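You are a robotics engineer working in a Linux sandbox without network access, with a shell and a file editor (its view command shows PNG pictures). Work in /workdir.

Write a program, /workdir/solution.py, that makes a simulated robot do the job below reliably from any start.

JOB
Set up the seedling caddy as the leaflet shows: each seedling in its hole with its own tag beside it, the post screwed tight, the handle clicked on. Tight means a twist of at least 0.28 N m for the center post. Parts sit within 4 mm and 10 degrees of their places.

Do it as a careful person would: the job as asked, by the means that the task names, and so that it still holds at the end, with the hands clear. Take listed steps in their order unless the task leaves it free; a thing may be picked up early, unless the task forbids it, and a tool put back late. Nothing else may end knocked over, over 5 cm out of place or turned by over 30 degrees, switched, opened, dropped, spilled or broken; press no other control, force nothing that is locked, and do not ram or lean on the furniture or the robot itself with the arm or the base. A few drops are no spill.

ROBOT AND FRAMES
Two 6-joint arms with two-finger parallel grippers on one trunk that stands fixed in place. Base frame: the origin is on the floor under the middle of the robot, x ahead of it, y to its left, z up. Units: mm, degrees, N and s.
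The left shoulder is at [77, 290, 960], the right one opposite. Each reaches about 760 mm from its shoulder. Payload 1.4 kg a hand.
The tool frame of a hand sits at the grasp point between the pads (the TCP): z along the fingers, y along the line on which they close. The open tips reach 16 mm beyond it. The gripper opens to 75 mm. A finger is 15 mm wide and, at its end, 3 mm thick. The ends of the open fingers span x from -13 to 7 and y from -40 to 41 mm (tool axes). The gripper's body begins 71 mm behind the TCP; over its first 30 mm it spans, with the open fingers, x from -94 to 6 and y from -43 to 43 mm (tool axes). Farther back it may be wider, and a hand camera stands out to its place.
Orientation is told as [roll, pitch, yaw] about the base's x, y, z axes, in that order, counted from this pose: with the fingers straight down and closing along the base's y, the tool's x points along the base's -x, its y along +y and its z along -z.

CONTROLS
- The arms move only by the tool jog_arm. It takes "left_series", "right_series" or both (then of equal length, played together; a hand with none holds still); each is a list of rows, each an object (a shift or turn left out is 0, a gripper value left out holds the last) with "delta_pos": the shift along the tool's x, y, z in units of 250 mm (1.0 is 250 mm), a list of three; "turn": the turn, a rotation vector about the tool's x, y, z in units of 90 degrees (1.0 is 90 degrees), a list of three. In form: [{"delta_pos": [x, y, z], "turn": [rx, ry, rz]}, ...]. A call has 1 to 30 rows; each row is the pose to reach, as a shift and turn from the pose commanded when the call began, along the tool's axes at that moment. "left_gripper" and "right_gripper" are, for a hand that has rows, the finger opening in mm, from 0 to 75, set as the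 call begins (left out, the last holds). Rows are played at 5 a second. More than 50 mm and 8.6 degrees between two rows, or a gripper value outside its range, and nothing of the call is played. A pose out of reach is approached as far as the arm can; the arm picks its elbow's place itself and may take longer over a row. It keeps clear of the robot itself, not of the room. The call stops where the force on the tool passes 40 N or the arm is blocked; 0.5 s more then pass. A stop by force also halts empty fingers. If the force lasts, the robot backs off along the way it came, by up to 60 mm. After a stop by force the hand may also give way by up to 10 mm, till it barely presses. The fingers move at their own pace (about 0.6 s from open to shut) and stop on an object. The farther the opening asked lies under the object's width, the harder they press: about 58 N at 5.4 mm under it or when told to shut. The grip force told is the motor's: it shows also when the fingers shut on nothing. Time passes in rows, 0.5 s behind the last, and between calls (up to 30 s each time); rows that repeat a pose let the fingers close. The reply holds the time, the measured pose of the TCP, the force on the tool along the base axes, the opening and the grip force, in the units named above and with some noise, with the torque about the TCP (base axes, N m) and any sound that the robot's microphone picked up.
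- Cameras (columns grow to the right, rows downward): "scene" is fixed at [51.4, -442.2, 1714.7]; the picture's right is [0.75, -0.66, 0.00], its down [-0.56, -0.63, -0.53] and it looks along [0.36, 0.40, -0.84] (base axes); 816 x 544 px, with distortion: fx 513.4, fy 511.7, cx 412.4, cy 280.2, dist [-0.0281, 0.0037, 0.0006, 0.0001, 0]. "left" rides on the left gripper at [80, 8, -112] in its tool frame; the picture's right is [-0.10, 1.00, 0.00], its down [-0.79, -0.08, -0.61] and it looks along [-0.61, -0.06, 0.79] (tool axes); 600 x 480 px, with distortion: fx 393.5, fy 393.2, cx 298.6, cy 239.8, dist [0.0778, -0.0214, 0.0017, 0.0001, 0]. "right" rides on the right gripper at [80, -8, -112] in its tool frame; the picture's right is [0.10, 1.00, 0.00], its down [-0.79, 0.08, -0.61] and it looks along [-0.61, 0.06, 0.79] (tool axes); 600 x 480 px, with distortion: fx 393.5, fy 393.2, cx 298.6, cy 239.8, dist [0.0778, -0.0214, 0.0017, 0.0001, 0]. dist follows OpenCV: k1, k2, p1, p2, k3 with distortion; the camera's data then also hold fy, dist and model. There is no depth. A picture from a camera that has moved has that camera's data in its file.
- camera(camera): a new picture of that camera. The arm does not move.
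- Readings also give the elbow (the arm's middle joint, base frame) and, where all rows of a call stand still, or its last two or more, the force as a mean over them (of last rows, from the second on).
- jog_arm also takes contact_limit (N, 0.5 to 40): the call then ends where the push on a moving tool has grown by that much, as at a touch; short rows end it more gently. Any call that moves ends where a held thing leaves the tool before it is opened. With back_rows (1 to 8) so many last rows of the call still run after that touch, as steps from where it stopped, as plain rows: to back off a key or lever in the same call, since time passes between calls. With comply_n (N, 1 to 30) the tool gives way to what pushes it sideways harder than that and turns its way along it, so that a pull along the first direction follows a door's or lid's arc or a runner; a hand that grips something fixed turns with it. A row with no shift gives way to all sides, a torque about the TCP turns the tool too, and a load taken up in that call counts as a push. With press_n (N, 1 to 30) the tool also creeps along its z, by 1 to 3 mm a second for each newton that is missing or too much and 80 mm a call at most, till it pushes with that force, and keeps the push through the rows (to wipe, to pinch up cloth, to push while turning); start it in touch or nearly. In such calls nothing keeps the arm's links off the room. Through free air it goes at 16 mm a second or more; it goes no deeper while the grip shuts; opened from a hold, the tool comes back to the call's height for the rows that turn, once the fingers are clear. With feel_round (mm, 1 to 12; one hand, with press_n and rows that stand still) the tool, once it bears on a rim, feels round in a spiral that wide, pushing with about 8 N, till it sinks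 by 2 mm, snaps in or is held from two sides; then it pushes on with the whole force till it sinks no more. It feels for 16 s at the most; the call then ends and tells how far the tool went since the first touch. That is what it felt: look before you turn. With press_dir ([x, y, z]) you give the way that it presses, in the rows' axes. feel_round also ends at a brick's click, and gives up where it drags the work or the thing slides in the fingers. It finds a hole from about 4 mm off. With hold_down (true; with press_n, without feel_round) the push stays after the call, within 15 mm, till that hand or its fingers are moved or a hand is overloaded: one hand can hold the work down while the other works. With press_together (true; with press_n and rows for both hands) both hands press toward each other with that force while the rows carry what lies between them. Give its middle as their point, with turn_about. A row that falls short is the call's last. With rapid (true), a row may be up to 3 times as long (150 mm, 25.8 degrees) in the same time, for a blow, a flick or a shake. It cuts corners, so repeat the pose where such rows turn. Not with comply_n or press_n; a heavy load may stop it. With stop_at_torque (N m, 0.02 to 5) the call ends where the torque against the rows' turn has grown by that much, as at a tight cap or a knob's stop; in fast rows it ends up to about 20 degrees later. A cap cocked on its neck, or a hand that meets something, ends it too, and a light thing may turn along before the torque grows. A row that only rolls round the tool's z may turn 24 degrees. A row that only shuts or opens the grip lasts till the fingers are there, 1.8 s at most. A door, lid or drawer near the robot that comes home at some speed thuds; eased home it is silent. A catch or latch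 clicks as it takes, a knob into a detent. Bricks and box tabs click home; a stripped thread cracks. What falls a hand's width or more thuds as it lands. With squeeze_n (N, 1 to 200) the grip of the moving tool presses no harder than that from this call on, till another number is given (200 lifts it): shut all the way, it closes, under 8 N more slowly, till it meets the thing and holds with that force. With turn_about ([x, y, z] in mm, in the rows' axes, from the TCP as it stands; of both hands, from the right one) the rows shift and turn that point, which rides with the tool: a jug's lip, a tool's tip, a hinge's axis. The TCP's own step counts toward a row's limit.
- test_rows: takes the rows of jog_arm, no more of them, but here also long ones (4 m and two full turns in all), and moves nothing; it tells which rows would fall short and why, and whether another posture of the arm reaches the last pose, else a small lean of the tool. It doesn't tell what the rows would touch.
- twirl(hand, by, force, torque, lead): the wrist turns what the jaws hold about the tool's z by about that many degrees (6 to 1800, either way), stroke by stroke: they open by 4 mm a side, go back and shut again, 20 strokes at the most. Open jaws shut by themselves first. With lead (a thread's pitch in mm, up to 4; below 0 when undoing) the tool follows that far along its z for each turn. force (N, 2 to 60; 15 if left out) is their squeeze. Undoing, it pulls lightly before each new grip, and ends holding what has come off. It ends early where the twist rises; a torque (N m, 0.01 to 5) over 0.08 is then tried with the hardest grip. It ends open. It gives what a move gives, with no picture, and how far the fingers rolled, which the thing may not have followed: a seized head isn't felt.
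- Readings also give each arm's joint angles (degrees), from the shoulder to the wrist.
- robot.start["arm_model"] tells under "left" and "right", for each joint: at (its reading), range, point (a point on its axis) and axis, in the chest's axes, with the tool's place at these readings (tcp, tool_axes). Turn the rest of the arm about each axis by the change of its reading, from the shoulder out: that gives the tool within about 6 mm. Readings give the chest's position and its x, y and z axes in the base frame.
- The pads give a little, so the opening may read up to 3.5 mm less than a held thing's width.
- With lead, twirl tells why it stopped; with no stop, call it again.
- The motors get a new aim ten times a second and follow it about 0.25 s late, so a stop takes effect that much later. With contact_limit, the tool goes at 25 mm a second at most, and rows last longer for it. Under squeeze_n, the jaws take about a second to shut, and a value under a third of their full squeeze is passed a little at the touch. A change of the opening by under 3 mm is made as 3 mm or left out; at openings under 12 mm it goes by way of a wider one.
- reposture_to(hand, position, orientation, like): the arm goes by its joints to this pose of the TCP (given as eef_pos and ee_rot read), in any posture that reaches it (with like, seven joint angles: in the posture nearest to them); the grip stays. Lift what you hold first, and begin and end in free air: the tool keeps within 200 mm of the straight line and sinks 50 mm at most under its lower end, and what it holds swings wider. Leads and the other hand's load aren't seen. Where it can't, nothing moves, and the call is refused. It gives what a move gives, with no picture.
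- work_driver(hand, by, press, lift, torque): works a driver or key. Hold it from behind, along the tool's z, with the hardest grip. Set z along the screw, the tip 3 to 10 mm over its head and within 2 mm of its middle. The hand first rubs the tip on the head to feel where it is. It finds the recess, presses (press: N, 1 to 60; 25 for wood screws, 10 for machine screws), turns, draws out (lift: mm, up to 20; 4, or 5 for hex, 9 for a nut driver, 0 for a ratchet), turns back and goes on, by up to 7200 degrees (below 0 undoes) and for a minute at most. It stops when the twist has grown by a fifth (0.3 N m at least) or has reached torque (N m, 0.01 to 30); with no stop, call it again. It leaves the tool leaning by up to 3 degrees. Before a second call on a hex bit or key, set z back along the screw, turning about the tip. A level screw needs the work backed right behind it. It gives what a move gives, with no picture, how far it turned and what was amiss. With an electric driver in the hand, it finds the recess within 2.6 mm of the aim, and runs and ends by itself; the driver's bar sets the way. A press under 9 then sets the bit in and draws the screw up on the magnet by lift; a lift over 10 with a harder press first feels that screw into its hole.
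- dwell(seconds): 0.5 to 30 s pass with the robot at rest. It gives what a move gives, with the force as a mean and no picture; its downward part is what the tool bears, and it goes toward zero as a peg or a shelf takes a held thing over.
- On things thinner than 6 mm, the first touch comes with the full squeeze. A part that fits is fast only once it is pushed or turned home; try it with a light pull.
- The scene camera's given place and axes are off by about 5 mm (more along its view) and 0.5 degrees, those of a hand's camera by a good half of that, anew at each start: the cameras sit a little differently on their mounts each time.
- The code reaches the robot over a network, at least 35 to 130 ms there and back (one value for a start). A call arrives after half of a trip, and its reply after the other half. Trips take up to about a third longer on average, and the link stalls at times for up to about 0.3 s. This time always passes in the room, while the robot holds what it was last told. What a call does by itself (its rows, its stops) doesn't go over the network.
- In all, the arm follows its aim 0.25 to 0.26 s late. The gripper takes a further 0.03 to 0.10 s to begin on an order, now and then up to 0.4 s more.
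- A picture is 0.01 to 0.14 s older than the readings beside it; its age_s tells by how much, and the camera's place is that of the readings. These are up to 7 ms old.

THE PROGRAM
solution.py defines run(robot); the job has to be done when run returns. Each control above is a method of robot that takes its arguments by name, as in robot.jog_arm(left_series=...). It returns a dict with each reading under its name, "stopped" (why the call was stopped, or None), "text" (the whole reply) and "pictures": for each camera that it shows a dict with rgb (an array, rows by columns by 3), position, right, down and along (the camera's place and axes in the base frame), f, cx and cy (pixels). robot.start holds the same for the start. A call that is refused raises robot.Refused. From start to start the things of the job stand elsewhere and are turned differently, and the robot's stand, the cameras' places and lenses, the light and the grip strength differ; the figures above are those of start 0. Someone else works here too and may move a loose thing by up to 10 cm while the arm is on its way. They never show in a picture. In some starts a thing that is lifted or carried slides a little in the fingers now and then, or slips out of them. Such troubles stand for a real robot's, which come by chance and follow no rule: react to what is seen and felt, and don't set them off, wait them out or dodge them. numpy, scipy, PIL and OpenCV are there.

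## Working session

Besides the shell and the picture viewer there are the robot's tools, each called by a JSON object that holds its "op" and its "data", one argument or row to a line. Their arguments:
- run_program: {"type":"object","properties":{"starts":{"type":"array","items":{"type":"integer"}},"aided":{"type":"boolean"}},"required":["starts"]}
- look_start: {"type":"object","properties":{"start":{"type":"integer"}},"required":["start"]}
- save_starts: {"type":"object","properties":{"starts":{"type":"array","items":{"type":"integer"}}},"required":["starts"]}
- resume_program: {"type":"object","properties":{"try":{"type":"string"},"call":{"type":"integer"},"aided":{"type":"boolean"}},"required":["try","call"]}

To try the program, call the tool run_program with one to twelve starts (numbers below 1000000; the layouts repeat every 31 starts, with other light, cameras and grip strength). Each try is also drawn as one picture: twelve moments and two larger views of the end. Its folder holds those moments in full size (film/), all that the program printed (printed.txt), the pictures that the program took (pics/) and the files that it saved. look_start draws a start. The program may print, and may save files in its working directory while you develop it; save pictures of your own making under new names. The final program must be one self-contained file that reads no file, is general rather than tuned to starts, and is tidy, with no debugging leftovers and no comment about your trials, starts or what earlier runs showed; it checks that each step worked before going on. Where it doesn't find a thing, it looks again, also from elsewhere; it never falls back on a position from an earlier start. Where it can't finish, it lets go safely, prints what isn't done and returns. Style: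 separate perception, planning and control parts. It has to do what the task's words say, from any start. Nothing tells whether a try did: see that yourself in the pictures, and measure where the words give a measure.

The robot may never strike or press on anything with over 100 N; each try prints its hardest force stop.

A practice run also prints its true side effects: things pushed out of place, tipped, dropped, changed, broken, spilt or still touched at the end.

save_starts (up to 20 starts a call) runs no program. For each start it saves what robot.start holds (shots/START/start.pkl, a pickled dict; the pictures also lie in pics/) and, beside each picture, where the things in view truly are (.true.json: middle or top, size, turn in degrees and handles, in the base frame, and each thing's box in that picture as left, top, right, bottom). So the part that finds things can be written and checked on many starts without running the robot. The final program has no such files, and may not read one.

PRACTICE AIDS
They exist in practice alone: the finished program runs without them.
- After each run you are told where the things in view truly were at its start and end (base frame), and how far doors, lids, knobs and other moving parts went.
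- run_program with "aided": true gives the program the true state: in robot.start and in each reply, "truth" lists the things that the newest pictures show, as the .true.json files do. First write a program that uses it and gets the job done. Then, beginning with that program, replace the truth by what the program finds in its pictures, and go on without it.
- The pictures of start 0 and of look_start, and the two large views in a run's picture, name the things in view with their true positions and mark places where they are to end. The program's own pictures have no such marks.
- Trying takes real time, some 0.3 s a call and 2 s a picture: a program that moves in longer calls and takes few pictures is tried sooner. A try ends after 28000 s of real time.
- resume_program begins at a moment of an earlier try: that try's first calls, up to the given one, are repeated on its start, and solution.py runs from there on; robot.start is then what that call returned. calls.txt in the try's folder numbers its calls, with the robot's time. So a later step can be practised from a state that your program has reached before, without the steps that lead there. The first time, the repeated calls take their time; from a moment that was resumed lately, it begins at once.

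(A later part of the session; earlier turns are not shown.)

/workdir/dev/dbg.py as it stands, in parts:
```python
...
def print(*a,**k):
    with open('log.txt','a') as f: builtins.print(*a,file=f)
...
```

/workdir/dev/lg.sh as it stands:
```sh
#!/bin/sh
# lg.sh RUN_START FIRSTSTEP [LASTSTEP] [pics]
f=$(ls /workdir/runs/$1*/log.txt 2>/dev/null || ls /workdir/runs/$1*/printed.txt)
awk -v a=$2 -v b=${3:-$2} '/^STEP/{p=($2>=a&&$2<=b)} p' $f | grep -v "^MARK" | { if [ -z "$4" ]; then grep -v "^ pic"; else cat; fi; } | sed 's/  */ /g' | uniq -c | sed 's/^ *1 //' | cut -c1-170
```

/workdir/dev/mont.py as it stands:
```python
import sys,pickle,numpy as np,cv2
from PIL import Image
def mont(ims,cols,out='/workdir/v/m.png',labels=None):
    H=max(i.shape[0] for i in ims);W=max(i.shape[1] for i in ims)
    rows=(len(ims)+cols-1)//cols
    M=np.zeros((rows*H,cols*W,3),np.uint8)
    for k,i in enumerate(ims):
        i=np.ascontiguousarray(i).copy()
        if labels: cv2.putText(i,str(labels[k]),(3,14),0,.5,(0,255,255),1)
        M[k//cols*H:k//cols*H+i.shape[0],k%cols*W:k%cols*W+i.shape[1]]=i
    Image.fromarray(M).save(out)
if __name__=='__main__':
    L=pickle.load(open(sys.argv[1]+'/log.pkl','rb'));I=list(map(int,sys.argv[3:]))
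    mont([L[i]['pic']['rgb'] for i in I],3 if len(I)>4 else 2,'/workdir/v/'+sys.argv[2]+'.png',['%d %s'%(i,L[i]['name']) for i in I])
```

```bash
cd /workdir/dev && ./lg.sh 048_start222 16 19 | head -150; ls ../runs/048_start222 | grep -v "obs_\|ov_"
```

```text
STEP 16 screw the post tight t=999 real 1021
PLAN t=1011 post L cost 3.3 tilt 37>55 az -47>-91 [ 0. 0. 53.5] 
 before post seen [-135.97 225.49 8.85] yaw -95.5 tilt 89.6 true [-183. 248. 9.] yaw 154.0 tilt 90 err [-0. 1.93 0.25]
 width 25.9 51.1 [-1.77 0. -1.21 0. 0. 0. ]
 held post UNSEEN [-101.49 223.81 45.01] yaw -72.8 tilt 89.3 true [-148. 248. 45.] yaw 114.0 tilt 90 err [-0.53 0.22 0.7 ]
 peck [0. 0.] [ 0.5 -0.17] 6.1 [0.4, -0.8, 1.1]
 spotted post seen [ 0.53 -0.39 53.52] yaw 74.4 tilt 0.1 true [ 0. 0. 106.] yaw 75.0 tilt 0 err [ 0.4 -0.44 0.52]
 down [1.08 0.7 0.57] [4.9, -0.6, 2.7]
 after post seen [-0.07 -0.58 53.64] yaw 74.0 tilt 0.1 true [ 0. 0. 106.] yaw 76.0 tilt 0 err [ 0.04 -0.59 0.64]
 twist [0.13, 0.07, 0.07] [-0.9, -0.2, 7.4] 25.9
 twist [-0.3, -0.83, 0.07] [-7.3, 2.4, 5.4] 25.9
 stroke False
 post seen [ 1.18 -0.06 54.66] yaw 73.6 tilt 0.3 true [ 0. 0. 106.] yaw 76.0 tilt 0 err [ 0.92 -0.19 1.66]
 twist [-0.12, -0.44, 0.09] [-5.7, 2.2, 4.2] 25.9
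 twist [-0.23, -0.86, 0.07] [-9.7, 3.7, 3.5] 25.9
 stroke False
 post seen [ 1.93 -0.27 54.76] yaw 73.3 tilt 0.5 true [ 1. 0. 105.] yaw -80.0 tilt 0 err [ 0.61 -0.54 2.76]
 twist [0.08, 0.07, 0.04] [-2.4, -0.2, 7.6] 25.9
 twist [0.04, -0.14, 0.12] [-8.0, 2.7, 4.9] 25.9
 stroke False
 post seen [ 1.46 -0.25 53.92] yaw 72.9 tilt 0.6 true [ 1. 0. 105.] yaw 124.0 tilt 0 err [ 0.19 -0.75 1.92]
 twist [0.12, 0.09, 0.04] [1.6, -0.9, 9.3] 25.9
 ! 535 stopped in row 27 (left hand): the torque grew by the amount asked; the commanded pose is now the measured one {}
 twist [-0.03, -0.33, -0.05] [-0.6, -0.7, -0.1] 25.9
 stroke False
 post seen [ 1.5 -0.91 54.31] yaw 73.5 tilt 0.8 true [ 1. 0. 104.] yaw -32.0 tilt 0 err [-0.03 -1.4 3.31]
 twist [0.03, 0.06, 0.06] [3.4, -1.2, 8.5] 25.7
 twist [-0.12, -0.67, 0.05] [-2.1, 0.3, 8.7] 25.7
 stroke False
 post seen [ 1.17 -0.23 53.96] yaw 73.6 tilt 0.9 true [ 1. 1. 104.] yaw 177.0 tilt 0 err [-0.45 -1.81 2.95]
 twist [-0.15, -0.12, 0.04] [-1.5, 0.3, 7.6] 25.7
 twist [-0.19, -0.69, 0.05] [-3.2, 1.8, 6.7] 25.7
 stroke False
 post seen [ 0.79 -0.25 52.61] yaw 72.9 tilt 0.7 true [ 1. 1. 103.] yaw 22.0 tilt 0 err [-0.52 -1.83 2.6 ]
 twist [0.04, -0.37, 0.06] [-1.1, -0.4, 7.7] 25.7
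 twist [-0.17, -0.81, 0.07] [-7.0, 1.9, 4.8] 25.7
 stroke False
 post seen [ 1.29 -0.03 52.4 ] yaw 73.2 tilt 0.6 true [ 1. 1. 103.] yaw -134.0 tilt 0 err [-0.1 -1.42 2.4 ]
 twist [0.01, -0.22, 0.05] [1.2, -0.9, 10.6] 25.9
 twist [-0.17, -0.26, 0.09] [-3.0, 1.3, 8.8] 25.9
 stroke False
 post seen [ 1.48 -0.27 51.99] yaw 73.2 tilt 0.7 true [ 1. 1. 102.] yaw 70.0 tilt 0 err [-0.03 -1.73 2.99]
 twist [-0.28, -0.77, 0.1] [-1.2, 0.8, 7.2] 25.9
 twist [-0.11, -0.83, 0.11] [-8.0, 2.1, 4.1] 25.9
 stroke False
 post seen [ 1.95 0.48 50.78] yaw 73.4 tilt 0.6 true [ 2. 1. 102.] yaw -85.0 tilt 0 err [-0.35 -1.02 1.78]
 twist [0.13, -0.12, 0.06] [-4.0, 0.6, 5.7] 25.9
 twist [0.22, -0.53, 0.89] [-4.5, -0.5, 6.3] 25.9
 stroke False
 post seen [ 3.06 0.9 50.46] yaw 73.9 tilt 0.6 true [ 2. 1. 101.] yaw 119.0 tilt 0 err [ 0.65 -0.47 2.45]
 twist [0.08, -0.35, 0.77] [-3.5, -0.6, 7.9] 26.2
 stroke True
 post seen [-1.73 8.76 50.75] yaw 75.1 tilt 0.8 true [ -2. 10. 101.] yaw 28.0 tilt 0 err [-0.02 -1.87 2.74]
STEP 17 put the caddy where it stood t=1331 real 1465
STEP 18 click the handle on t=1331 real 1465
PLAN t=1339 handle L cost 3.4 tilt 24>80 az -133>-13 [ 0. 0. 143.5] 
 before handle seen [-200.4 306.19 15.55] yaw 45.3 tilt 104.1 true [-189. 320. 11.] yaw 140.0 tilt 104 err [ 0.12 -0.08 0.05]
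 width 16.8 50.6 [-1.15 0.13 1.73 0.42 -0.19 0.07]
 held handle seen [-162.23 307.8 46.11] yaw 45.1 tilt 104.5 true [-150. 321. 42.] yaw 140.0 tilt 105 err [-0.65 0.44 -0.52]
 peck [0. 0.] [-0.06 0.1 ] 4.9 [-0.7, 0.6, 1.0]
 spotted handle seen [ -0.68 8.56 149.26] yaw 166.6 tilt 0.9 true [ -1. 9. 167.] yaw 76.0 tilt 0 err [ 0.25 -0.73 0.74]
 down [0.89 1.1 0.86] [1.1, -2.0, 0.0]
 after handle seen [ -0.34 7.29 143.84] yaw 166.7 tilt 0.0 true [ 0. 8. 162.] yaw 76.0 tilt 0 err [-0.34 -0.71 0.31]
 ! 641 None {'heard': 'snap'}
STEP 19 check the caddy t=1432 real 1561
 plate seen [-0.85 8.71 30.22] yaw -13.1 tilt 0.1 true [-1. 8. 33.] yaw 77.0 tilt 0 err [0.14 0.71 0.72]
 post seen [-0.34 8.58 48.5 ] yaw 64.1 tilt 0.5 true [ 0. 8. 101.] yaw 27.0 tilt 0 err [-0.65 0.24 0.49]
 handle seen [ -1.19 8.39 142.47] yaw 165.9 tilt 1.3 true [ 0. 8. 161.] yaw 76.0 tilt 0 err [-0.77 0.36 -0.06]
 collard seedling seen [-23.22 96.06 3.62] yaw -12.1 tilt 0.5 true [-24. 94. 48.] yaw -113.0 tilt 0 err [ 0.65 1.69 -0.38]
 mustard seedling seen [60.74 77.32 4.5 ] yaw -12.9 tilt 0.3 true [61. 76. 49.] yaw -112.0 tilt 0 err [-0.12 1.13 -0.5 ]
 kohlrabi seedling seen [-43.64 18.63 4.13] yaw 45.6 tilt 0.5 true [-43. 18. 48.] yaw -14.0 tilt 0 err [-0.39 0.34 0.13]
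 kohlrabi seedling seen [ 24.06 -80.61 3.61] yaw 165.6 tilt 0.3 true [ 24. -81. 48.] yaw -5.0 tilt 0 err [ 0.07 0.63 -0.39]
 mustard seedling seen [-60.47 -60.86 3.81] yaw 106.7 tilt 0.1 true [-61. -61. 49.] yaw 48.0 tilt 0 err [ 0.55 0.19 -1.19]
 collard seedling seen [41.5 -2.07 3.92] yaw 16.7 tilt 0.1 true [40. -2. 48.] yaw 112.0 tilt 0 err [ 1.46 -0.07 -0.08]
 kohlrabi tag seen [ 63.24 -88.5 30.19] yaw -12.1 tilt 3.8 true [ 62. -89. 58.] yaw -103.0 tilt 6 err [-0.61 0.79 0.13]
 collard tag seen [ 80.51 -10.67 30.48] yaw -13.8 tilt 1.6 true [ 82. -11. 58.] yaw -104.0 tilt 0 err [-0.73 0.34 0.47]
 kohlrabi tag seen [-82.49 28.29 30.21] yaw -13.8 tilt 0.2 true [-83. 28. 58.] yaw -104.0 tilt 0 err [0.43 0.24 0.21]
 mustard tag seen [101.69 66.45 29.21] yaw -13.6 tilt 0.3 true [101. 67. 58.] yaw -103.0 tilt 0 err [ 0.52 -0.55 -0.79]
 collard tag seen [-64.76 106.28 30.26] yaw -13.1 tilt 0.1 true [-65. 106. 58.] yaw -103.0 tilt 0 err [0.23 0.23 0.26]
 mustard tag seen [-101.33 -50.63 31.12] yaw 166.9 tilt 4.3 true [-99. -51. 58.] yaw -103.0 tilt 6 err [-0.26 -0.09 1.04]
END t=1451 real 1575
calls.txt
film
film.png
log.txt
mark_s1.pkl
mark_s10.pkl
mark_s11.pkl
mark_s12.pkl
mark_s13.pkl
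mark_s14.pkl
mark_s15.pkl
mark_s16.pkl
mark_s17.pkl
mark_s18.pkl
mark_s19.pkl
mark_s2.pkl
mark_s20.pkl
mark_s3.pkl
mark_s4.pkl
mark_s5.pkl
mark_s6.pkl
mark_s7.pkl
mark_s8.pkl
mark_s9.pkl
pics
printed.txt
solution.py
```

```bash
cd /workdir/dev && ls ../runs/048_start222/film; ./lg.sh 048_start231 16 19 | grep -v "twist\|stroke" | tail -40; python3 -c "
from PIL import Image
im=Image.open('/workdir/runs/048_start222/film.png');print(im.size)"
```

```text
00_0s.png
01_43s.png
02_98s.png
03_148s.png
04_215s.png
05_345s.png
06_476s.png
07_729s.png
08_858s.png
09_1006s.png
10_1250s.png
11_1451s.png
PLAN t=1211 handle L cost 1.4 tilt 28>51 az 152>-11 [ 0. 0. 143.5] 
 before handle seen [-225.51 338.08 1.58] yaw -159.7 tilt 78.6 true [-209. 330. 5.] yaw 64.0 tilt 79 err [-0.56 -0.5 0.25]
 width 16.6 60.3 [ 3.66 1.02 -1.19 -3.52 4.94 -0.63]
 held handle seen [-166.68 338.67 36.49] yaw -159.2 tilt 81.5 true [-150. 331. 40.] yaw 67.0 tilt 82 err [ 0. 0.21 -0.77]
 peck [0. 0.] [ 4.96 -1. ] 10.8 [5.8, -2.3, -1.1]
 spotted handle seen [ 3.03 0.87 143.08] yaw -179.1 tilt 2.0 true [ -1. 2. 163.] yaw 92.0 tilt 2 err [ 3.74 -0.57 -1.45]
 down [ 4.53 -0.87 -1.25] [1.4, 0.3, 0.0]
 after handle seen [ 1.51 0.56 141.84] yaw -177.7 tilt 2.3 true [ -2. 2. 162.] yaw 92.0 tilt 0 err [ 3.71 -2.15 -1.7 ]
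 ! 604 None {'heard': 'snap'}
STEP 19 check the caddy t=1307 real 1463
PLAN t=1332 kohlrabi tag L cost 0.5 tilt 30>20 az 30>2 [-85. 0. 30.] 
 before kohlrabi tag seen [-80.94 0.9 30.3 ] yaw 0.9 tilt 16.3 true [-89. -5. 58.] yaw -87.0 tilt 16 err [ 5.3 -1.46 -0.83]
 width 37.4 22.4 [ 2.19 0.4 0.06 -0.66 0.41 -0.55]
 held kohlrabi tag seen [-82.57 2.41 65.3 ] yaw 1.6 tilt 16.5 true [-90. -4. 92.] yaw -87.0 tilt 17 err [ 4.83 -1.09 0.15]
 peck [0. 0.] [ 3.18 -1.27] -1.8 [-0.4, 0.7, 12.1]
 spotted kohlrabi tag seen [-79.66 -2.29 43.57] yaw 1.7 tilt 1.0 true [-83. 0. 71.] yaw -88.0 tilt 1 err [ 2.84 -2.29 0.57]
 peck [-2.23 0.89] [-2.32 -0.87] -1.5 [-0.4, 0.1, 12.6]
 spotted kohlrabi tag seen [-85.18 -1.89 43.3 ] yaw 1.1 tilt 0.9 true [-88. 0. 71.] yaw -89.0 tilt 2 err [ 3.27 -1.78 0.29]
 peck [-0.6 1.49] [-1.82 1.25] -1.0 [-0.8, 0.0, 12.2]
 spotted kohlrabi tag seen [-84.68 0.21 42.7 ] yaw 1.8 tilt 0.2 true [-88. 2. 71.] yaw -88.0 tilt 1 err [ 3.41 -1.73 -0.3 ]
 peck [0.67 0.62] [-0.3 -1.09] 10.5 [0.4, 0.5, 0.5]
 spotted kohlrabi tag seen [-83.28 -2.17 31.21] yaw 1.5 tilt 1.1 true [-86. 1. 59.] yaw -88.0 tilt 1 err [ 2.92 -2.65 0.21]
 down [ 0.12 -0.67 0.63] [1.3, -0.9, 4.5]
 after kohlrabi tag seen [-83. -1.31 30.1 ] yaw 1.9 tilt 0.5 true [-86. 0. 58.] yaw -88.0 tilt 0 err [ 2.91 -1.06 0.1 ]
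 plate seen [ 1.78 1.64 29.91] yaw 1.7 tilt 0.1 true [-1. 2. 33.] yaw 92.0 tilt 0 err [ 2.78 -0.36 0.41]
 post seen [ 1.1 0.52 48.29] yaw -120.4 tilt 1.4 true [ -1. 2. 101.] yaw -173.0 tilt 0 err [ 2.88 -0.5 0.27]
 handle seen [ 0.49 -0.14 141.61] yaw -179.2 tilt 1.8 true [ -1. 2. 161.] yaw 92.0 tilt 0 err [ 2.02 -1.92 -0.93]
 mustard seedling seen [41.48 83.07 3.51] yaw 3.4 tilt 1.0 true [39. 83. 49.] yaw -94.0 tilt 0 err [ 3.01 0.62 -1.5 ]
 collard seedling seen [-44.55 79.52 3.64] yaw 76.9 tilt 0.8 true [-47. 80. 48.] yaw -19.0 tilt 0 err [ 2.61 0.09 -0.37]
 mustard seedling seen [-39.67 -79.19 3.55] yaw 31.7 tilt 0.3 true [-44. -79. 49.] yaw 133.0 tilt 0 err [ 4.39 0.02 -1.45]
 collard seedling seen [43.68 2.69 3.4 ] yaw 122.4 tilt 1.6 true [41. 4. 48.] yaw 33.0 tilt 0 err [ 3.64 -0.55 -0.61]
 kohlrabi seedling seen [-42.84 -0.12 4.15] yaw -43.1 tilt 0.2 true [-46. 1. 48.] yaw 41.0 tilt 0 err [ 3.28 -1.11 0.15]
 kohlrabi seedling seen [ 47.12 -77.71 4.06] yaw 61.5 tilt 0.3 true [ 44. -78. 48.] yaw -83.0 tilt 0 err [3.28 0.43 0.06]
 kohlrabi tag seen [-83. -1.31 30.1 ] yaw 1.9 tilt 0.5 true [-86. 0. 58.] yaw -88.0 tilt 0 err [ 2.91 -1.06 0.1 ]
 kohlrabi tag seen [ 89.2 -74.81 29.5 ] yaw 1.5 tilt 6.8 true [ 88. -75. 58.] yaw -88.0 tilt 6 err [ 4.5 0.47 -0.69]
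 mustard tag seen [84.72 83.74 29.61] yaw 1.7 tilt 5.4 true [79. 85. 58.] yaw -88.0 tilt 6 err [ 3.08 -1.28 -0.52]
 mustard tag seen [-81.07 -82.62 29.02] yaw -177.8 tilt 6.4 true [-86. -80. 58.] yaw -88.0 tilt 6 err [ 1.84 -3.02 -1.15]
 collard tag seen [86.58 4.23 30.23] yaw -0.6 tilt 3.0 true [82. 5. 58.] yaw -89.0 tilt 3 err [ 3.13 -1.04 0.19]
 collard tag seen [-85.49 81.04 30.84] yaw 1.0 tilt 15.9 true [-91. 75. 58.] yaw -87.0 tilt 16 err [ 3.07 -1.22 -0.23]
END t=1399 real 1577
(1280, 1000)
```

View /workdir/runs/048_start222/film.png

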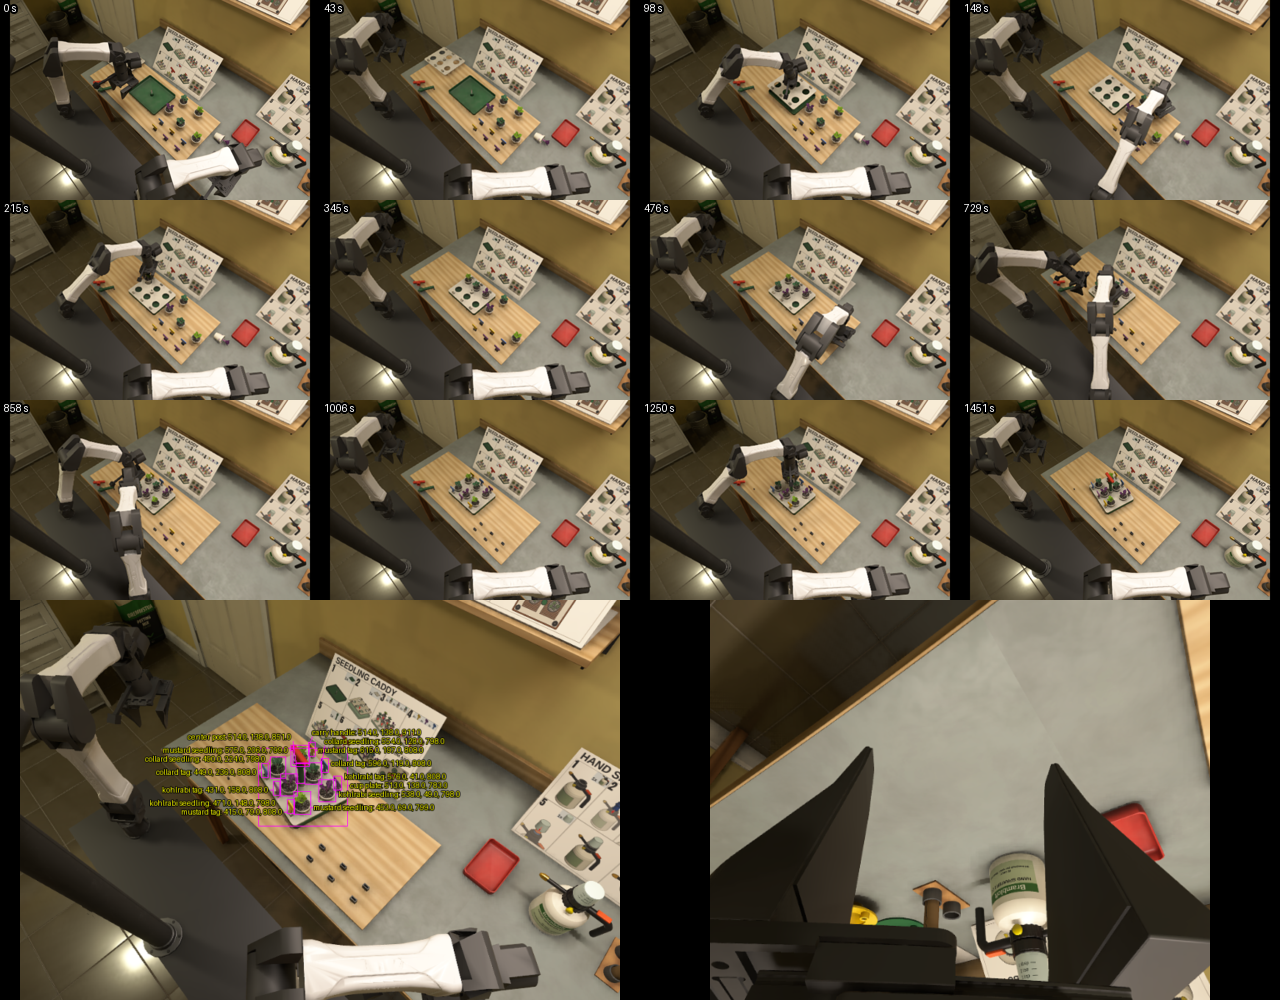

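```bash
cd /workdir/dev && cat ob.py; ./lg.sh 048_start231 15 19 pics | grep -v "twist" | cut -c1-150 | tail -75
```

```text
import glob,sys
exec(open('/workdir/dev/sol.py').read()+open('/workdir/dev/dbg.py').read().replace('Observer.observe=observe',''))
from mont import mont
def load(run,i):
    f=glob.glob('/workdir/runs/%s*/obs_%03d.pkl'%(run,i))[0]
    w,pic,st,truth=Up(open(f,'rb')).load();DBG.truth=truth;DBG.fits=[]
    return w,pic,st
def replay(run,i):
    w,pic,st=load(run,i);v=View(pic);o=Observer(w,v,st);o.observe();return w,v,o
def base_img(v):
    im=np.clip(v.rgb,0,255).astype(np.uint8).copy();im[~v.free]//=2;im[~v.free,2]+=40;return im
def zoomfit(v,P,N,colour,size=700,z=None,reach=4,gain=1):
    u=v.pixels(P);lo=np.maximum(u.min(0)-12,0).astype(int);hi=np.minimum(u.max(0)+12,v.size).astype(int)
    z=z or min(8,size/max(hi-lo))
    im=cv2.resize(np.clip(v.rgb*gain,0,255).astype(np.uint8)[lo[1]:hi[1],lo[0]:hi[0]],None,fx=z,fy=z,interpolation=cv2.INTER_CUBIC)
    o,f=nearest_edges(v,u,N,np.full(len(u),float(reach)),colour)
    for a,n,oo,ff in zip(u,N,o,f):
        c=tuple(np.round((a-lo+.5)*z-.5).astype(int).tolist())
        cv2.circle(im,c,2,(0,255,255) if ff and abs(oo)<1.2 else (255,0,255) if ff else (255,0,0),-1)
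        if ff: cv2.line(im,c,tuple(np.round((a+n*oo-lo+.5)*z-.5).astype(int).tolist()),(255,255,255),1)
    return im
def zoom(w,v,t,**k): return zoomfit(v,*edges_of(v,t.shape,t.frame,w.solids([t])),**k)
print=builtins.print
 pic 128 c545 L 0.3s 16 PlPoSeSeSeSeSeSeTaTaTaTaTaTa | pl:109/127 
 stroke False
 post seen [ 0.03 0.98 49.85] yaw -121.7 tilt 0.3 true [ 0. 2. 102.] yaw 49.0 tilt 0 err [-0.17 -1.23 0.85]
 pic 129 c553 L 0.4s 16 PlPoSeSeSeSeSeSeTaTaTaTaTaTa | pl:105/129 
 ! 557 stopped in row 24 (left hand): the torque grew by the amount asked; the commanded pose is now the measured one {}
 stroke True
 post seen [ 0.15 1.32 49.86] yaw -122.4 tilt 0.5 true [ 0. 2. 101.] yaw -106.0 tilt 0 err [-0.14 -1.05 1.86]
 pic 130 c562 L 0.3s 16 PlPoSeSeSeSeSeSeTaTaTaTaTaTa | pl:94/125 
STEP 17 put the caddy where it stood t=1203 real 1355
STEP 18 click the handle on t=1203 real 1355
 pic 131 c565 L 0.1s 16 Ha | 
PLAN t=1211 handle L cost 1.4 tilt 28>51 az 152>-11 [ 0. 0. 143.5] 
 before handle seen [-225.51 338.08 1.58] yaw -159.7 tilt 78.6 true [-209. 330. 5.] yaw 64.0 tilt 79 err [-0.56 -0.5 0.25]
 pic 132 c573 L 0.1s 16 Ha | ha:111/112 
 width 16.6 60.3 [ 3.66 1.02 -1.19 -3.52 4.94 -0.63]
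 held handle seen [-166.68 338.67 36.49] yaw -159.2 tilt 81.5 true [-150. 331. 40.] yaw 67.0 tilt 82 err [ 0. 0.21 -0.77]
 pic 133 c575 L 0.5s 16 PlPoHaSeSeSeSeSeSeTaTaTaTaTaTa | pl:37/43 po:50/79 po:52/79 ha:105/112 ta:27/46 ta:29/44 
 pic 134 c579 R 0.3s 16 PlPoHaSeSeSeSeSeSeTaTaTaTaTaTa | pl:48/57 ha:32/39 
 pic 135 c585 R 1.5s 16 PoHaSeSe | pl:11/48 po:26/38 po:25/36 ha:26/40 ha:31/41 
 peck [0. 0.] [ 4.96 -1. ] 10.8 [5.8, -2.3, -1.1]
 spotted handle seen [ 3.03 0.87 143.08] yaw -179.1 tilt 2.0 true [ -1. 2. 163.] yaw 92.0 tilt 2 err [ 3.74 -0.57 -1.45]
 down [ 4.53 -0.87 -1.25] [1.4, 0.3, 0.0]
 pic 136 c591 L 0.3s 16 PlPoHaSeSeSeSeSeSeTaTaTaTaTaTa | pl:32/50 
 pic 137 c592 R 0.3s 16 PlPoHaSeSeSeSeSeSeTaTaTaTaTaTa | pl:49/60 
 after handle seen [ 1.51 0.56 141.84] yaw -177.7 tilt 2.3 true [ -2. 2. 162.] yaw 92.0 tilt 0 err [ 3.71 -2.15 -1.7 ]
 pic 138 c596 L 0.5s 16 PoHaSeSeSeSeTaTaTa | pl:33/56 ta:10/21 
 ! 604 None {'heard': 'snap'}
 pic 139 c608 L 0.4s 16 PlPoHaSeSeSeSeSeSeTaTaTaTaTaTa | pl:52/58 
STEP 19 check the caddy t=1307 real 1463
 pic 140 c611 L 0.7s 16 PlPoHaSeSeSeSeSeSeTaTaTaTa | pl:127/146 ta:40/62 ta:15/58 ta:25/67 DOUBT mustard tag,collard tag
 pic 141 c613 L 0.4s 16 PlPoHaSeSeSeSeSeTaTaTa | pl:147/173 
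 pic 142 c615 L 0.4s 16 PlPoHaSeSeSeSeSeSeTaTa | pl:164/175 
 pic 143 c617 L 0.6s 16 PlPoHaSeSeSeSeSeSeTaTaTaTaTaTa | pl:148/162 po:15/31 po:14/30 
 pic 144 c619 L 0.4s 16 PlPoHaSeSeSeSeSeSeTaTaTaTaTaTa | pl:119/132 
 pic 145 c622 L 0.6s 16 PlPoHaSeSeSeSeSeSeTaTaTaTaTaTa | pl:143/157 po:13/25 po:13/24 
PLAN t=1332 kohlrabi tag L cost 0.5 tilt 30>20 az 30>2 [-85. 0. 30.] 
 before kohlrabi tag seen [-80.94 0.9 30.3 ] yaw 0.9 tilt 16.3 true [-89. -5. 58.] yaw -87.0 tilt 16 err [ 5.3 -1.46 -0.83]
 pic 146 c628 L 0.6s 16 PlPoHaSeSeSeSeSeSeTaTaTaTaTaTa | pl:122/137 po:7/21 po:8/21 ta:40/41 
 width 37.4 22.4 [ 2.19 0.4 0.06 -0.66 0.41 -0.55]
 held kohlrabi tag seen [-82.57 2.41 65.3 ] yaw 1.6 tilt 16.5 true [-90. -4. 92.] yaw -87.0 tilt 17 err [ 4.83 -1.09 0.15]
 pic 147 c630 L 0.6s 16 PlPoHaSeSeSeSeSeSeTaTaTaTaTaTa | pl:146/168 po:14/32 po:19/31 ta:40/40 ta:66/105 
 pic 148 c633 R 0.7s 16 PlPoHaSeSeSeSeSeSeTaTaTaTaTaTa | pl:154/200 ta:39/40 ta:50/75 
 pic 149 c638 R 0.6s 16 PlPoHaSeSeSeSeSeSeTaTaTaTaTaTa | pl:158/208 ta:39/40 
 peck [0. 0.] [ 3.18 -1.27] -1.8 [-0.4, 0.7, 12.1]
 spotted kohlrabi tag seen [-79.66 -2.29 43.57] yaw 1.7 tilt 1.0 true [-83. 0. 71.] yaw -88.0 tilt 1 err [ 2.84 -2.29 0.57]
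 pic 150 c641 R 0.7s 16 PlPoHaSeSeSeSeSeSeTaTaTaTaTaTa | pl:151/202 ta:38/39 
 peck [-2.23 0.89] [-2.32 -0.87] -1.5 [-0.4, 0.1, 12.6]
 spotted kohlrabi tag seen [-85.18 -1.89 43.3 ] yaw 1.1 tilt 0.9 true [-88. 0. 71.] yaw -89.0 tilt 2 err [ 3.27 -1.78 0.29]
 pic 151 c644 R 0.7s 16 PlPoHaSeSeSeSeSeSeTaTaTaTaTaTa | pl:150/201 ta:36/39 
 peck [-0.6 1.49] [-1.82 1.25] -1.0 [-0.8, 0.0, 12.2]
 spotted kohlrabi tag seen [-84.68 0.21 42.7 ] yaw 1.8 tilt 0.2 true [-88. 2. 71.] yaw -88.0 tilt 1 err [ 3.41 -1.73 -0.3 ]
 pic 152 c646 R 0.5s 16 PlPoHaSeSeSeSeSeSeTaTaTaTaTaTa | pl:167/214 ta:34/34 
 pic 153 c648 R 0.6s 16 PlPoHaSeSeSeSeSeSeTaTaTaTaTaTa | pl:149/195 ta:26/27 
 peck [0.67 0.62] [-0.3 -1.09] 10.5 [0.4, 0.5, 0.5]
 spotted kohlrabi tag seen [-83.28 -2.17 31.21] yaw 1.5 tilt 1.1 true [-86. 1. 59.] yaw -88.0 tilt 1 err [ 2.92 -2.65 0.21]
 down [ 0.12 -0.67 0.63] [1.3, -0.9, 4.5]
 pic 154 c654 L 0.6s 16 PoHaSeSeSeSeSeTaTaTa | pl:95/161 pl:105/160 po:14/31 ta:58/93 
 pic 155 c655 R 0.7s 16 PlPoHaSeSeSeSeSeSeTaTaTaTaTaTa | pl:166/198 ta:51/76 
 after kohlrabi tag seen [-83. -1.31 30.1 ] yaw 1.9 tilt 0.5 true [-86. 0. 58.] yaw -88.0 tilt 0 err [ 2.91 -1.06 0.1 ]
 plate seen [ 1.78 1.64 29.91] yaw 1.7 tilt 0.1 true [-1. 2. 33.] yaw 92.0 tilt 0 err [ 2.78 -0.36 0.41]
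 post seen [ 1.1 0.52 48.29] yaw -120.4 tilt 1.4 true [ -1. 2. 101.] yaw -173.0 tilt 0 err [ 2.88 -0.5 0.27]
 handle seen [ 0.49 -0.14 141.61] yaw -179.2 tilt 1.8 true [ -1. 2. 161.] yaw 92.0 tilt 0 err [ 2.02 -1.92 -0.93]
 mustard seedling seen [41.48 83.07 3.51] yaw 3.4 tilt 1.0 true [39. 83. 49.] yaw -94.0 tilt 0 err [ 3.01 0.62 -1.5 ]
 collard seedling seen [-44.55 79.52 3.64] yaw 76.9 tilt 0.8 true [-47. 80. 48.] yaw -19.0 tilt 0 err [ 2.61 0.09 -0.37]
 mustard seedling seen [-39.67 -79.19 3.55] yaw 31.7 tilt 0.3 true [-44. -79. 49.] yaw 133.0 tilt 0 err [ 4.39 0.02 -1.45]
 collard seedling seen [43.68 2.69 3.4 ] yaw 122.4 tilt 1.6 true [41. 4. 48.] yaw 33.0 tilt 0 err [ 3.64 -0.55 -0.61]
 kohlrabi seedling seen [-42.84 -0.12 4.15] yaw -43.1 tilt 0.2 true [-46. 1. 48.] yaw 41.0 tilt 0 err [ 3.28 -1.11 0.15]
 kohlrabi seedling seen [ 47.12 -77.71 4.06] yaw 61.5 tilt 0.3 true [ 44. -78. 48.] yaw -83.0 tilt 0 err [3.28 0.43 0.06]
 kohlrabi tag seen [-83. -1.31 30.1 ] yaw 1.9 tilt 0.5 true [-86. 0. 58.] yaw -88.0 tilt 0 err [ 2.91 -1.06 0.1 ]
 kohlrabi tag seen [ 89.2 -74.81 29.5 ] yaw 1.5 tilt 6.8 true [ 88. -75. 58.] yaw -88.0 tilt 6 err [ 4.5 0.47 -0.69]
 mustard tag seen [84.72 83.74 29.61] yaw 1.7 tilt 5.4 true [79. 85. 58.] yaw -88.0 tilt 6 err [ 3.08 -1.28 -0.52]
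 mustard tag seen [-81.07 -82.62 29.02] yaw -177.8 tilt 6.4 true [-86. -80. 58.] yaw -88.0 tilt 6 err [ 1.84 -3.02 -1.15]
 collard tag seen [86.58 4.23 30.23] yaw -0.6 tilt 3.0 true [82. 5. 58.] yaw -89.0 tilt 3 err [ 3.13 -1.04 0.19]
 collard tag seen [-85.49 81.04 30.84] yaw 1.0 tilt 15.9 true [-91. 75. 58.] yaw -87.0 tilt 16 err [ 3.07 -1.22 -0.23]
END t=1399 real 1577
```

```bash
cd /workdir/dev && sed -n 150,327p src/20_shapes.py
```

```text
    creases: dict = field(default_factory=dict)
    period: float = 180.0
    grasps: np.ndarray = None
    spare_grasps: tuple = ()
    width: float = 0.0
    gap: float = 8.0
    squeeze: float = 200.0
    yields: bool = False
    leeway: float = 1.2
    astray: tuple = (np.inf, np.inf)
    pecks_per_look: int = 3
    needs_spotter: bool = False
    thin: bool = False
    snug: bool = False
    roll: float = 0.0
    lean: float = 7.0
    proof: float = 0.35
    kind_colours: tuple = ()
    kind_spots: np.ndarray = None

    def __post_init__(self):
        self.corners = np.vstack([solid.corners for solid in self.solids if not solid.soft])
        self.centre = (self.corners.min(0) + self.corners.max(0)) / 2
        self.radius = length(self.corners - self.centre).max()

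    @property
    def opening(self):
        return self.width + 2 * self.gap

    def skin(self):
        return np.vstack([solid.skin(min(12.0, self.radius / 7)) for solid in self.solids])

    def resting(self, tilt, yaws):
        """Poses on the plane z = 0 with the middle over the origin."""
        axes = rot(Z, yaws) @ rot(Y, -tilt)
        lowest = (self.corners @ rot(Y, -tilt)[2]).min()
        return pose(-(axes @ self.centre) * (1, 1, 0) - lowest * Z, axes)


def tray_shape():
    """Origin: on the board, under the stud."""
    pan = Solid(np.vstack([rounded(97, 121, 12, 0), rounded(97.6, 121.5, 12, 25.1)]))
    stud = Solid(lathe((3.8, 25.4), (3.8, STUD_TIP - 1), (3.2, STUD_TIP), count=16), "steel")
    patches = [Patch("green", level(crease(rounded(83, 107, 12, 20), 25)[:, :3])),
               Patch("green", level(crease(rounded(116, 140, 12, 20), 25)[:, :3]), sign=-1)]
    rest = Rest(0, patches, (0, 0, 20), "green", spread_of((40, 40, 0.3), (0.05, 0.05, 8)))
    creases = {"green": crease(rounded(97.85, 121.75, 12, 25.1), 4, facing=-1),
               "rim": crease(rounded(97.4, 121.3, 12, 25.1), 4, facing=1)}
    return Shape("tray", [pan, stud], [rest], creases)


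def plate_shape():
    """Origin: the middle of the top face."""
    outline = rounded(98, 122, 12.3, 0)
    solids = [Solid(np.vstack([outline, outline - 4 * Z])), Solid(lathe((12.1, 0), (12.1, HUB_TOP), count=16)),
              Solid(box((-93, 93), (-117, 117), (-11, -4)), soft=True)]
    solids += [Solid(box((-4.6, 4.6), (-9.2, 9.2), (0, SOCKET_TOP)) + (*at, 0)) for at in SOCKETS]
    creases = [crease(outline, 5), crease(ring(12.1, HUB_TOP), 3, facing=1)]
    creases += [crease(ring(22.55, 0, 64), 4, hole=True, at=at) for at in LEAFLET]
    creases += [crease(rounded(2.05, 6.55, 0.1, SOCKET_TOP), 2.5, hole=True, at=at) for at in SOCKETS]
    around = np.vstack([ring(31, 0, 10) + (*at, 0) for at in LEAFLET])
    within = np.vstack([ring(15, -2, 7) + (*at, 0) for at in LEAFLET])
    patches = [Patch("pale", level(around)), Patch("pale", level(within), sign=-1),
               Patch("pale", level(crease(rounded(91, 115, 12, 0), 35)[:, :3]), 0.4),
               Patch("pale", level(crease(rounded(106, 130, 12, -4), 35)[:, :3]), 0.4, sign=-1)]
    azimuths, tilts = grid(np.arange(0, 360, 10), np.arange(-10, 46, 5))
    heights = 4 + 7 * np.abs(np.sin(np.radians(tilts))) + 7 * np.cos(np.radians(tilts))
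    grasps = grips(hand_axes(azimuths, tilts), np.outer(heights, Z), 7)
    rest = Rest(0, patches, (0, 0, 0), "any", spread_of((20, 20, 3), (3, 3, 8)))
    plate = Shape("plate", solids, [rest], {"pale": np.vstack(creases)}, grasps=grasps, width=24.2, proof=0.0)
    plate.corners = np.vstack([plate.corners, solids[2].corners])
    return plate


def cup_shape():
    """Origin: the middle of the bottom."""
    body, lip = Solid(lathe((16.9, 0), (23.9, 44)), "pale"), Solid(lathe((25.5, 44), (25.5, 47)), "pale")
    plant = Solid(lathe((4, 47), (22, 72), (18, 88), count=10), "leaf", soft=True)
    creases = [crease(ring(22.9, 47, 64), 2.5, hole=True), crease(ring(25.75, 47, 64), 4, facing=1)]
    leaves = np.vstack([ring(1, 56, 2), ring(4, 66, 4), ring(10, 74, 6), ring(12, 81, 6)])
    foliage = Patch("leaf", np.hstack([leaves, 0 * leaves]), 0.5)
    soil = Patch("soil", level(np.vstack([ring(18, 45, 12), ring(10, 45, 6)])))
    standing = [soil, foliage, Patch("soil", level(np.vstack([ring(25, 47, 14), ring(29, 44, 14)])), sign=-1),
                Patch("pale", level(ring(24, 47, 16)), 0.5)]
    lying = [painted([body], 8), foliage, Patch("leaf", body.surface(14), 0.3, sign=-1)]
    rests = [Rest(0, standing, (0, 0, 45), "soil", spread_of((8, 8, 0.5), 0.7)),
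             Rest(80, lying, (0, 0, 74), "leaf", ASKEW)]
    grasps = grips(hand_axes(*grid(np.arange(0, 360, 15), np.arange(-10, 121, 5))), 44 * Z, 9)
    return Shape("seedling", [body, lip, plant], rests, {"pale": np.vstack(creases)}, period=0, grasps=grasps,
                 width=50.4, gap=6.0, squeeze=5.0, yields=True, leeway=3.0, pecks_per_look=1, proof=0.2,
                 kind_colours=("lime", "sage", "purple"), kind_spots=leaves)


def tag_shape():
    """Origin: the end of the stem; the face looks along x."""
    outline = rounded(19, 11, 4, 0)[:, [2, 0, 1]] + 45 * Z
    head = Solid(np.vstack([outline - 1.5 * X, outline + 1.5 * X]), "tag")
    stem = Solid(np.vstack([box((-1.5, 1.5), (-3, 3), (0,)), box((-1.5, 1.5), (-6, 6), (7, 35))]), "tag")
    spread = spread_of((8, 8, 1), (2.5, 2.5, 8))
    rests = [Rest(tilt, [painted([head, stem], 3.5)], (0, 0, 45), "tag", spread, steady=False) for tilt in (0, 90)]
    grasps = grips(hand_axes(*grid([0, 180], np.arange(-30, 126, 5))), 47 * Z, 9)
    # A tag that lies flat is pinched with the corner of the fingertips that touches the support.
    axes = hand_axes(*grid([0, 180], np.r_[-130:-44:5, 45:131:5]))
    below = np.sign(axes[:, 0, 2:])
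    shallow = grips(axes, 47 * Z + 2.5 * below * X - 6.5 * np.tanh(6 * below * axes[:, 0, :1]) * axes[:, :, 0], 0)
    return Shape("tag", [head, stem], rests, grasps=grasps, spare_grasps=(shallow,), width=38.0, gap=6.0, squeeze=25.0,
                 thin=True, needs_spotter=True, astray=(3.3, 6), lean=13.0,
                 kind_colours=("yellow", "blue", "purple"), kind_spots=box((0,), (-15, -8, 0, 8, 15), (37, 53)))


def post_shape():
    """Origin: the mouth of the threaded bore."""
    shaft = Solid(lathe((9, 0), (9, 72)), "green")
    head = Solid(lathe((9, 70), (13.2, 74), (13.2, POST_SHOULDER)), "green")
    spigot = Solid(lathe((6, POST_SHOULDER), (6, POST_TOP - 1.2), (4.8, POST_TOP)), "green")
    solids = [shaft, head, spigot]
    rests = [Rest(tilt, [painted(solids, 6)], (0, 0, 50), "green", ASKEW, tilt > 0) for tilt in (87, 0)]
    axes = hand_axes(*grid(np.arange(0, 360, 15), np.arange(-115, 116, 5)))
    grasps, *spares = (grips(axes, (POST_GRIP + along) * Z, 6) for along in (0, -7, 7))
    return Shape("post", solids, rests, period=0, grasps=grasps, spare_grasps=spares, width=25.5,
                 needs_spotter=True, astray=(7, 7))


def handle_shape():
    """Origin: the mouth of the socket; the bar runs along y."""
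    bar = Solid(lathe((6.5, -40), (9, -37), (9, 37), (6.5, 40))[:, [0, 2, 1]] + 28 * Z, "red")
    socket = Solid(lathe((12, 0), (12, 16), (9, 26)), "red")
    rests = [Rest(tilt, [painted([bar, socket], 5)], (0, 0, 28), "red", ASKEW, tilt > 0) for tilt in (104, 0)]
    ends, rounds, leans = grid([90, -90], np.arange(-130, 131, 5), [-20, -10, 0, 10, 20, 30])
    axes = rot(Y, rounds) @ hand_axes(ends, leans)
    grasps, *spares = (grips(axes, np.outer(along * np.sign(ends), Y) + 28 * Z, 3) for along in (24, 32))
    return Shape("handle", [bar, socket], rests, grasps=grasps, spare_grasps=spares, width=18.0, gap=6.0,
                 needs_spotter=True, astray=(9, 9), snug=True, roll=10.0)


def bench_shape():
    """The board with its tag holders and peg, the table, and room for what else stands there. Origin: the tray's."""
    board = box((-195, 155), (-430, 430), (TABLE_TOP - BOARD_TOP, 0))
    table = box((-400, 600), (-1200, 900), (-200, TABLE_TOP - BOARD_TOP))
    peg = lathe((4, 0), (4, 13), count=8) + (-145, 210, 0)
    holders = [box((-5, 5), (-9.5, 9.5), (0, HOLDER_TOP)) + (*at, 0) for at in TAG_HOLDERS]
    leaflet = np.vstack([box((180, 500), (-350, 185), (-10,)), box((285, 500), (-350, 185), (265,))])
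    neighbours = box((20, 600), (-1200, -660), (-10, 220))
    return Shape("bench", [Solid(corners) for corners in (board, table, peg, *holders, leaflet, neighbours)])


TRAY, PLATE, CUP, TAG, POST, HANDLE = (tray_shape(), plate_shape(), cup_shape(), tag_shape(), post_shape(),
                                       handle_shape())
BENCH = bench_shape()
LEAFLET_FACE = np.array([(x, y, z) for x, z in ((190, -10), (295, 260)) for y in (-345, 180)], float)
TRUNK = Shape("trunk", [Solid(box((-200, 170), (-440, 440), (745, 860))),
                        *(Solid(lathe((70, 845), (70, 1000), count=12) + (60, y, 0)) for y in (-300, 300))])

# One finger in the tool's frame, with y counted from its pad.
FINGER_EDGE = np.array([(6.7, 24.8, -55.2), (6.4, 7.3, -12.7), (6.3, 2.65, 13.9), (6.3, 0, 14.9), (-7, 0, 14.6),
                        (-35.8, 0, -25.1)])
FINGER = [Solid(np.vstack([box((-7, 6.4), (0, 2.7), (FINGERTIP,)), box((-27, 6.4), (0, 7.3), (-12.7,))])),
          Solid(np.vstack([box((-27, 6.4), (0, 7.3), (-12.7,)), box((-60, 6.7), (0, 24.8), (-55.2, -71))])),
          Solid(np.vstack([box((-48, 6.7), (0, 19), (-42,)), box((-94, 6.7), (0, 24.8), (-56, -71))]))]
PALM = [Solid(box((-94, 6), (-43, 43), (-101, -71))), Solid(lathe((40, -200), (40, -101), count=12) - 44 * X),
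        Solid(box((0, 70), (-10, 10), (-135, -108)))]
CAMERA_SKIN = np.vstack([ring(21 * np.cos(rise), 21 * np.sin(rise), 9) for rise in np.radians([-70, -35, 0, 35, 70])])
FINGER_SKIN = np.vstack([FINGER[0].corners, FINGER[0].skin(5), FINGER[1].skin(9), FINGER[2].skin(11)])
PALM_SKIN = np.vstack([np.vstack([solid.corners, solid.skin(16)]) for solid in PALM])


def camera_mount(side):
    return pose((80, 8 * side, -111.5), rot(Z, 5.6 * side) @ rot(Y, -37.73) @ rot(Z, 90))


def on_both_fingers(points, opening):
    outer = points + opening / 2 * Y
    return np.stack([outer, outer * (1, -1, 1)])


def hand_skin(side, opening):
    return np.vstack([*on_both_fingers(FINGER_SKIN, opening), PALM_SKIN, CAMERA_SKIN + camera_mount(side)[:3, 3]])
```

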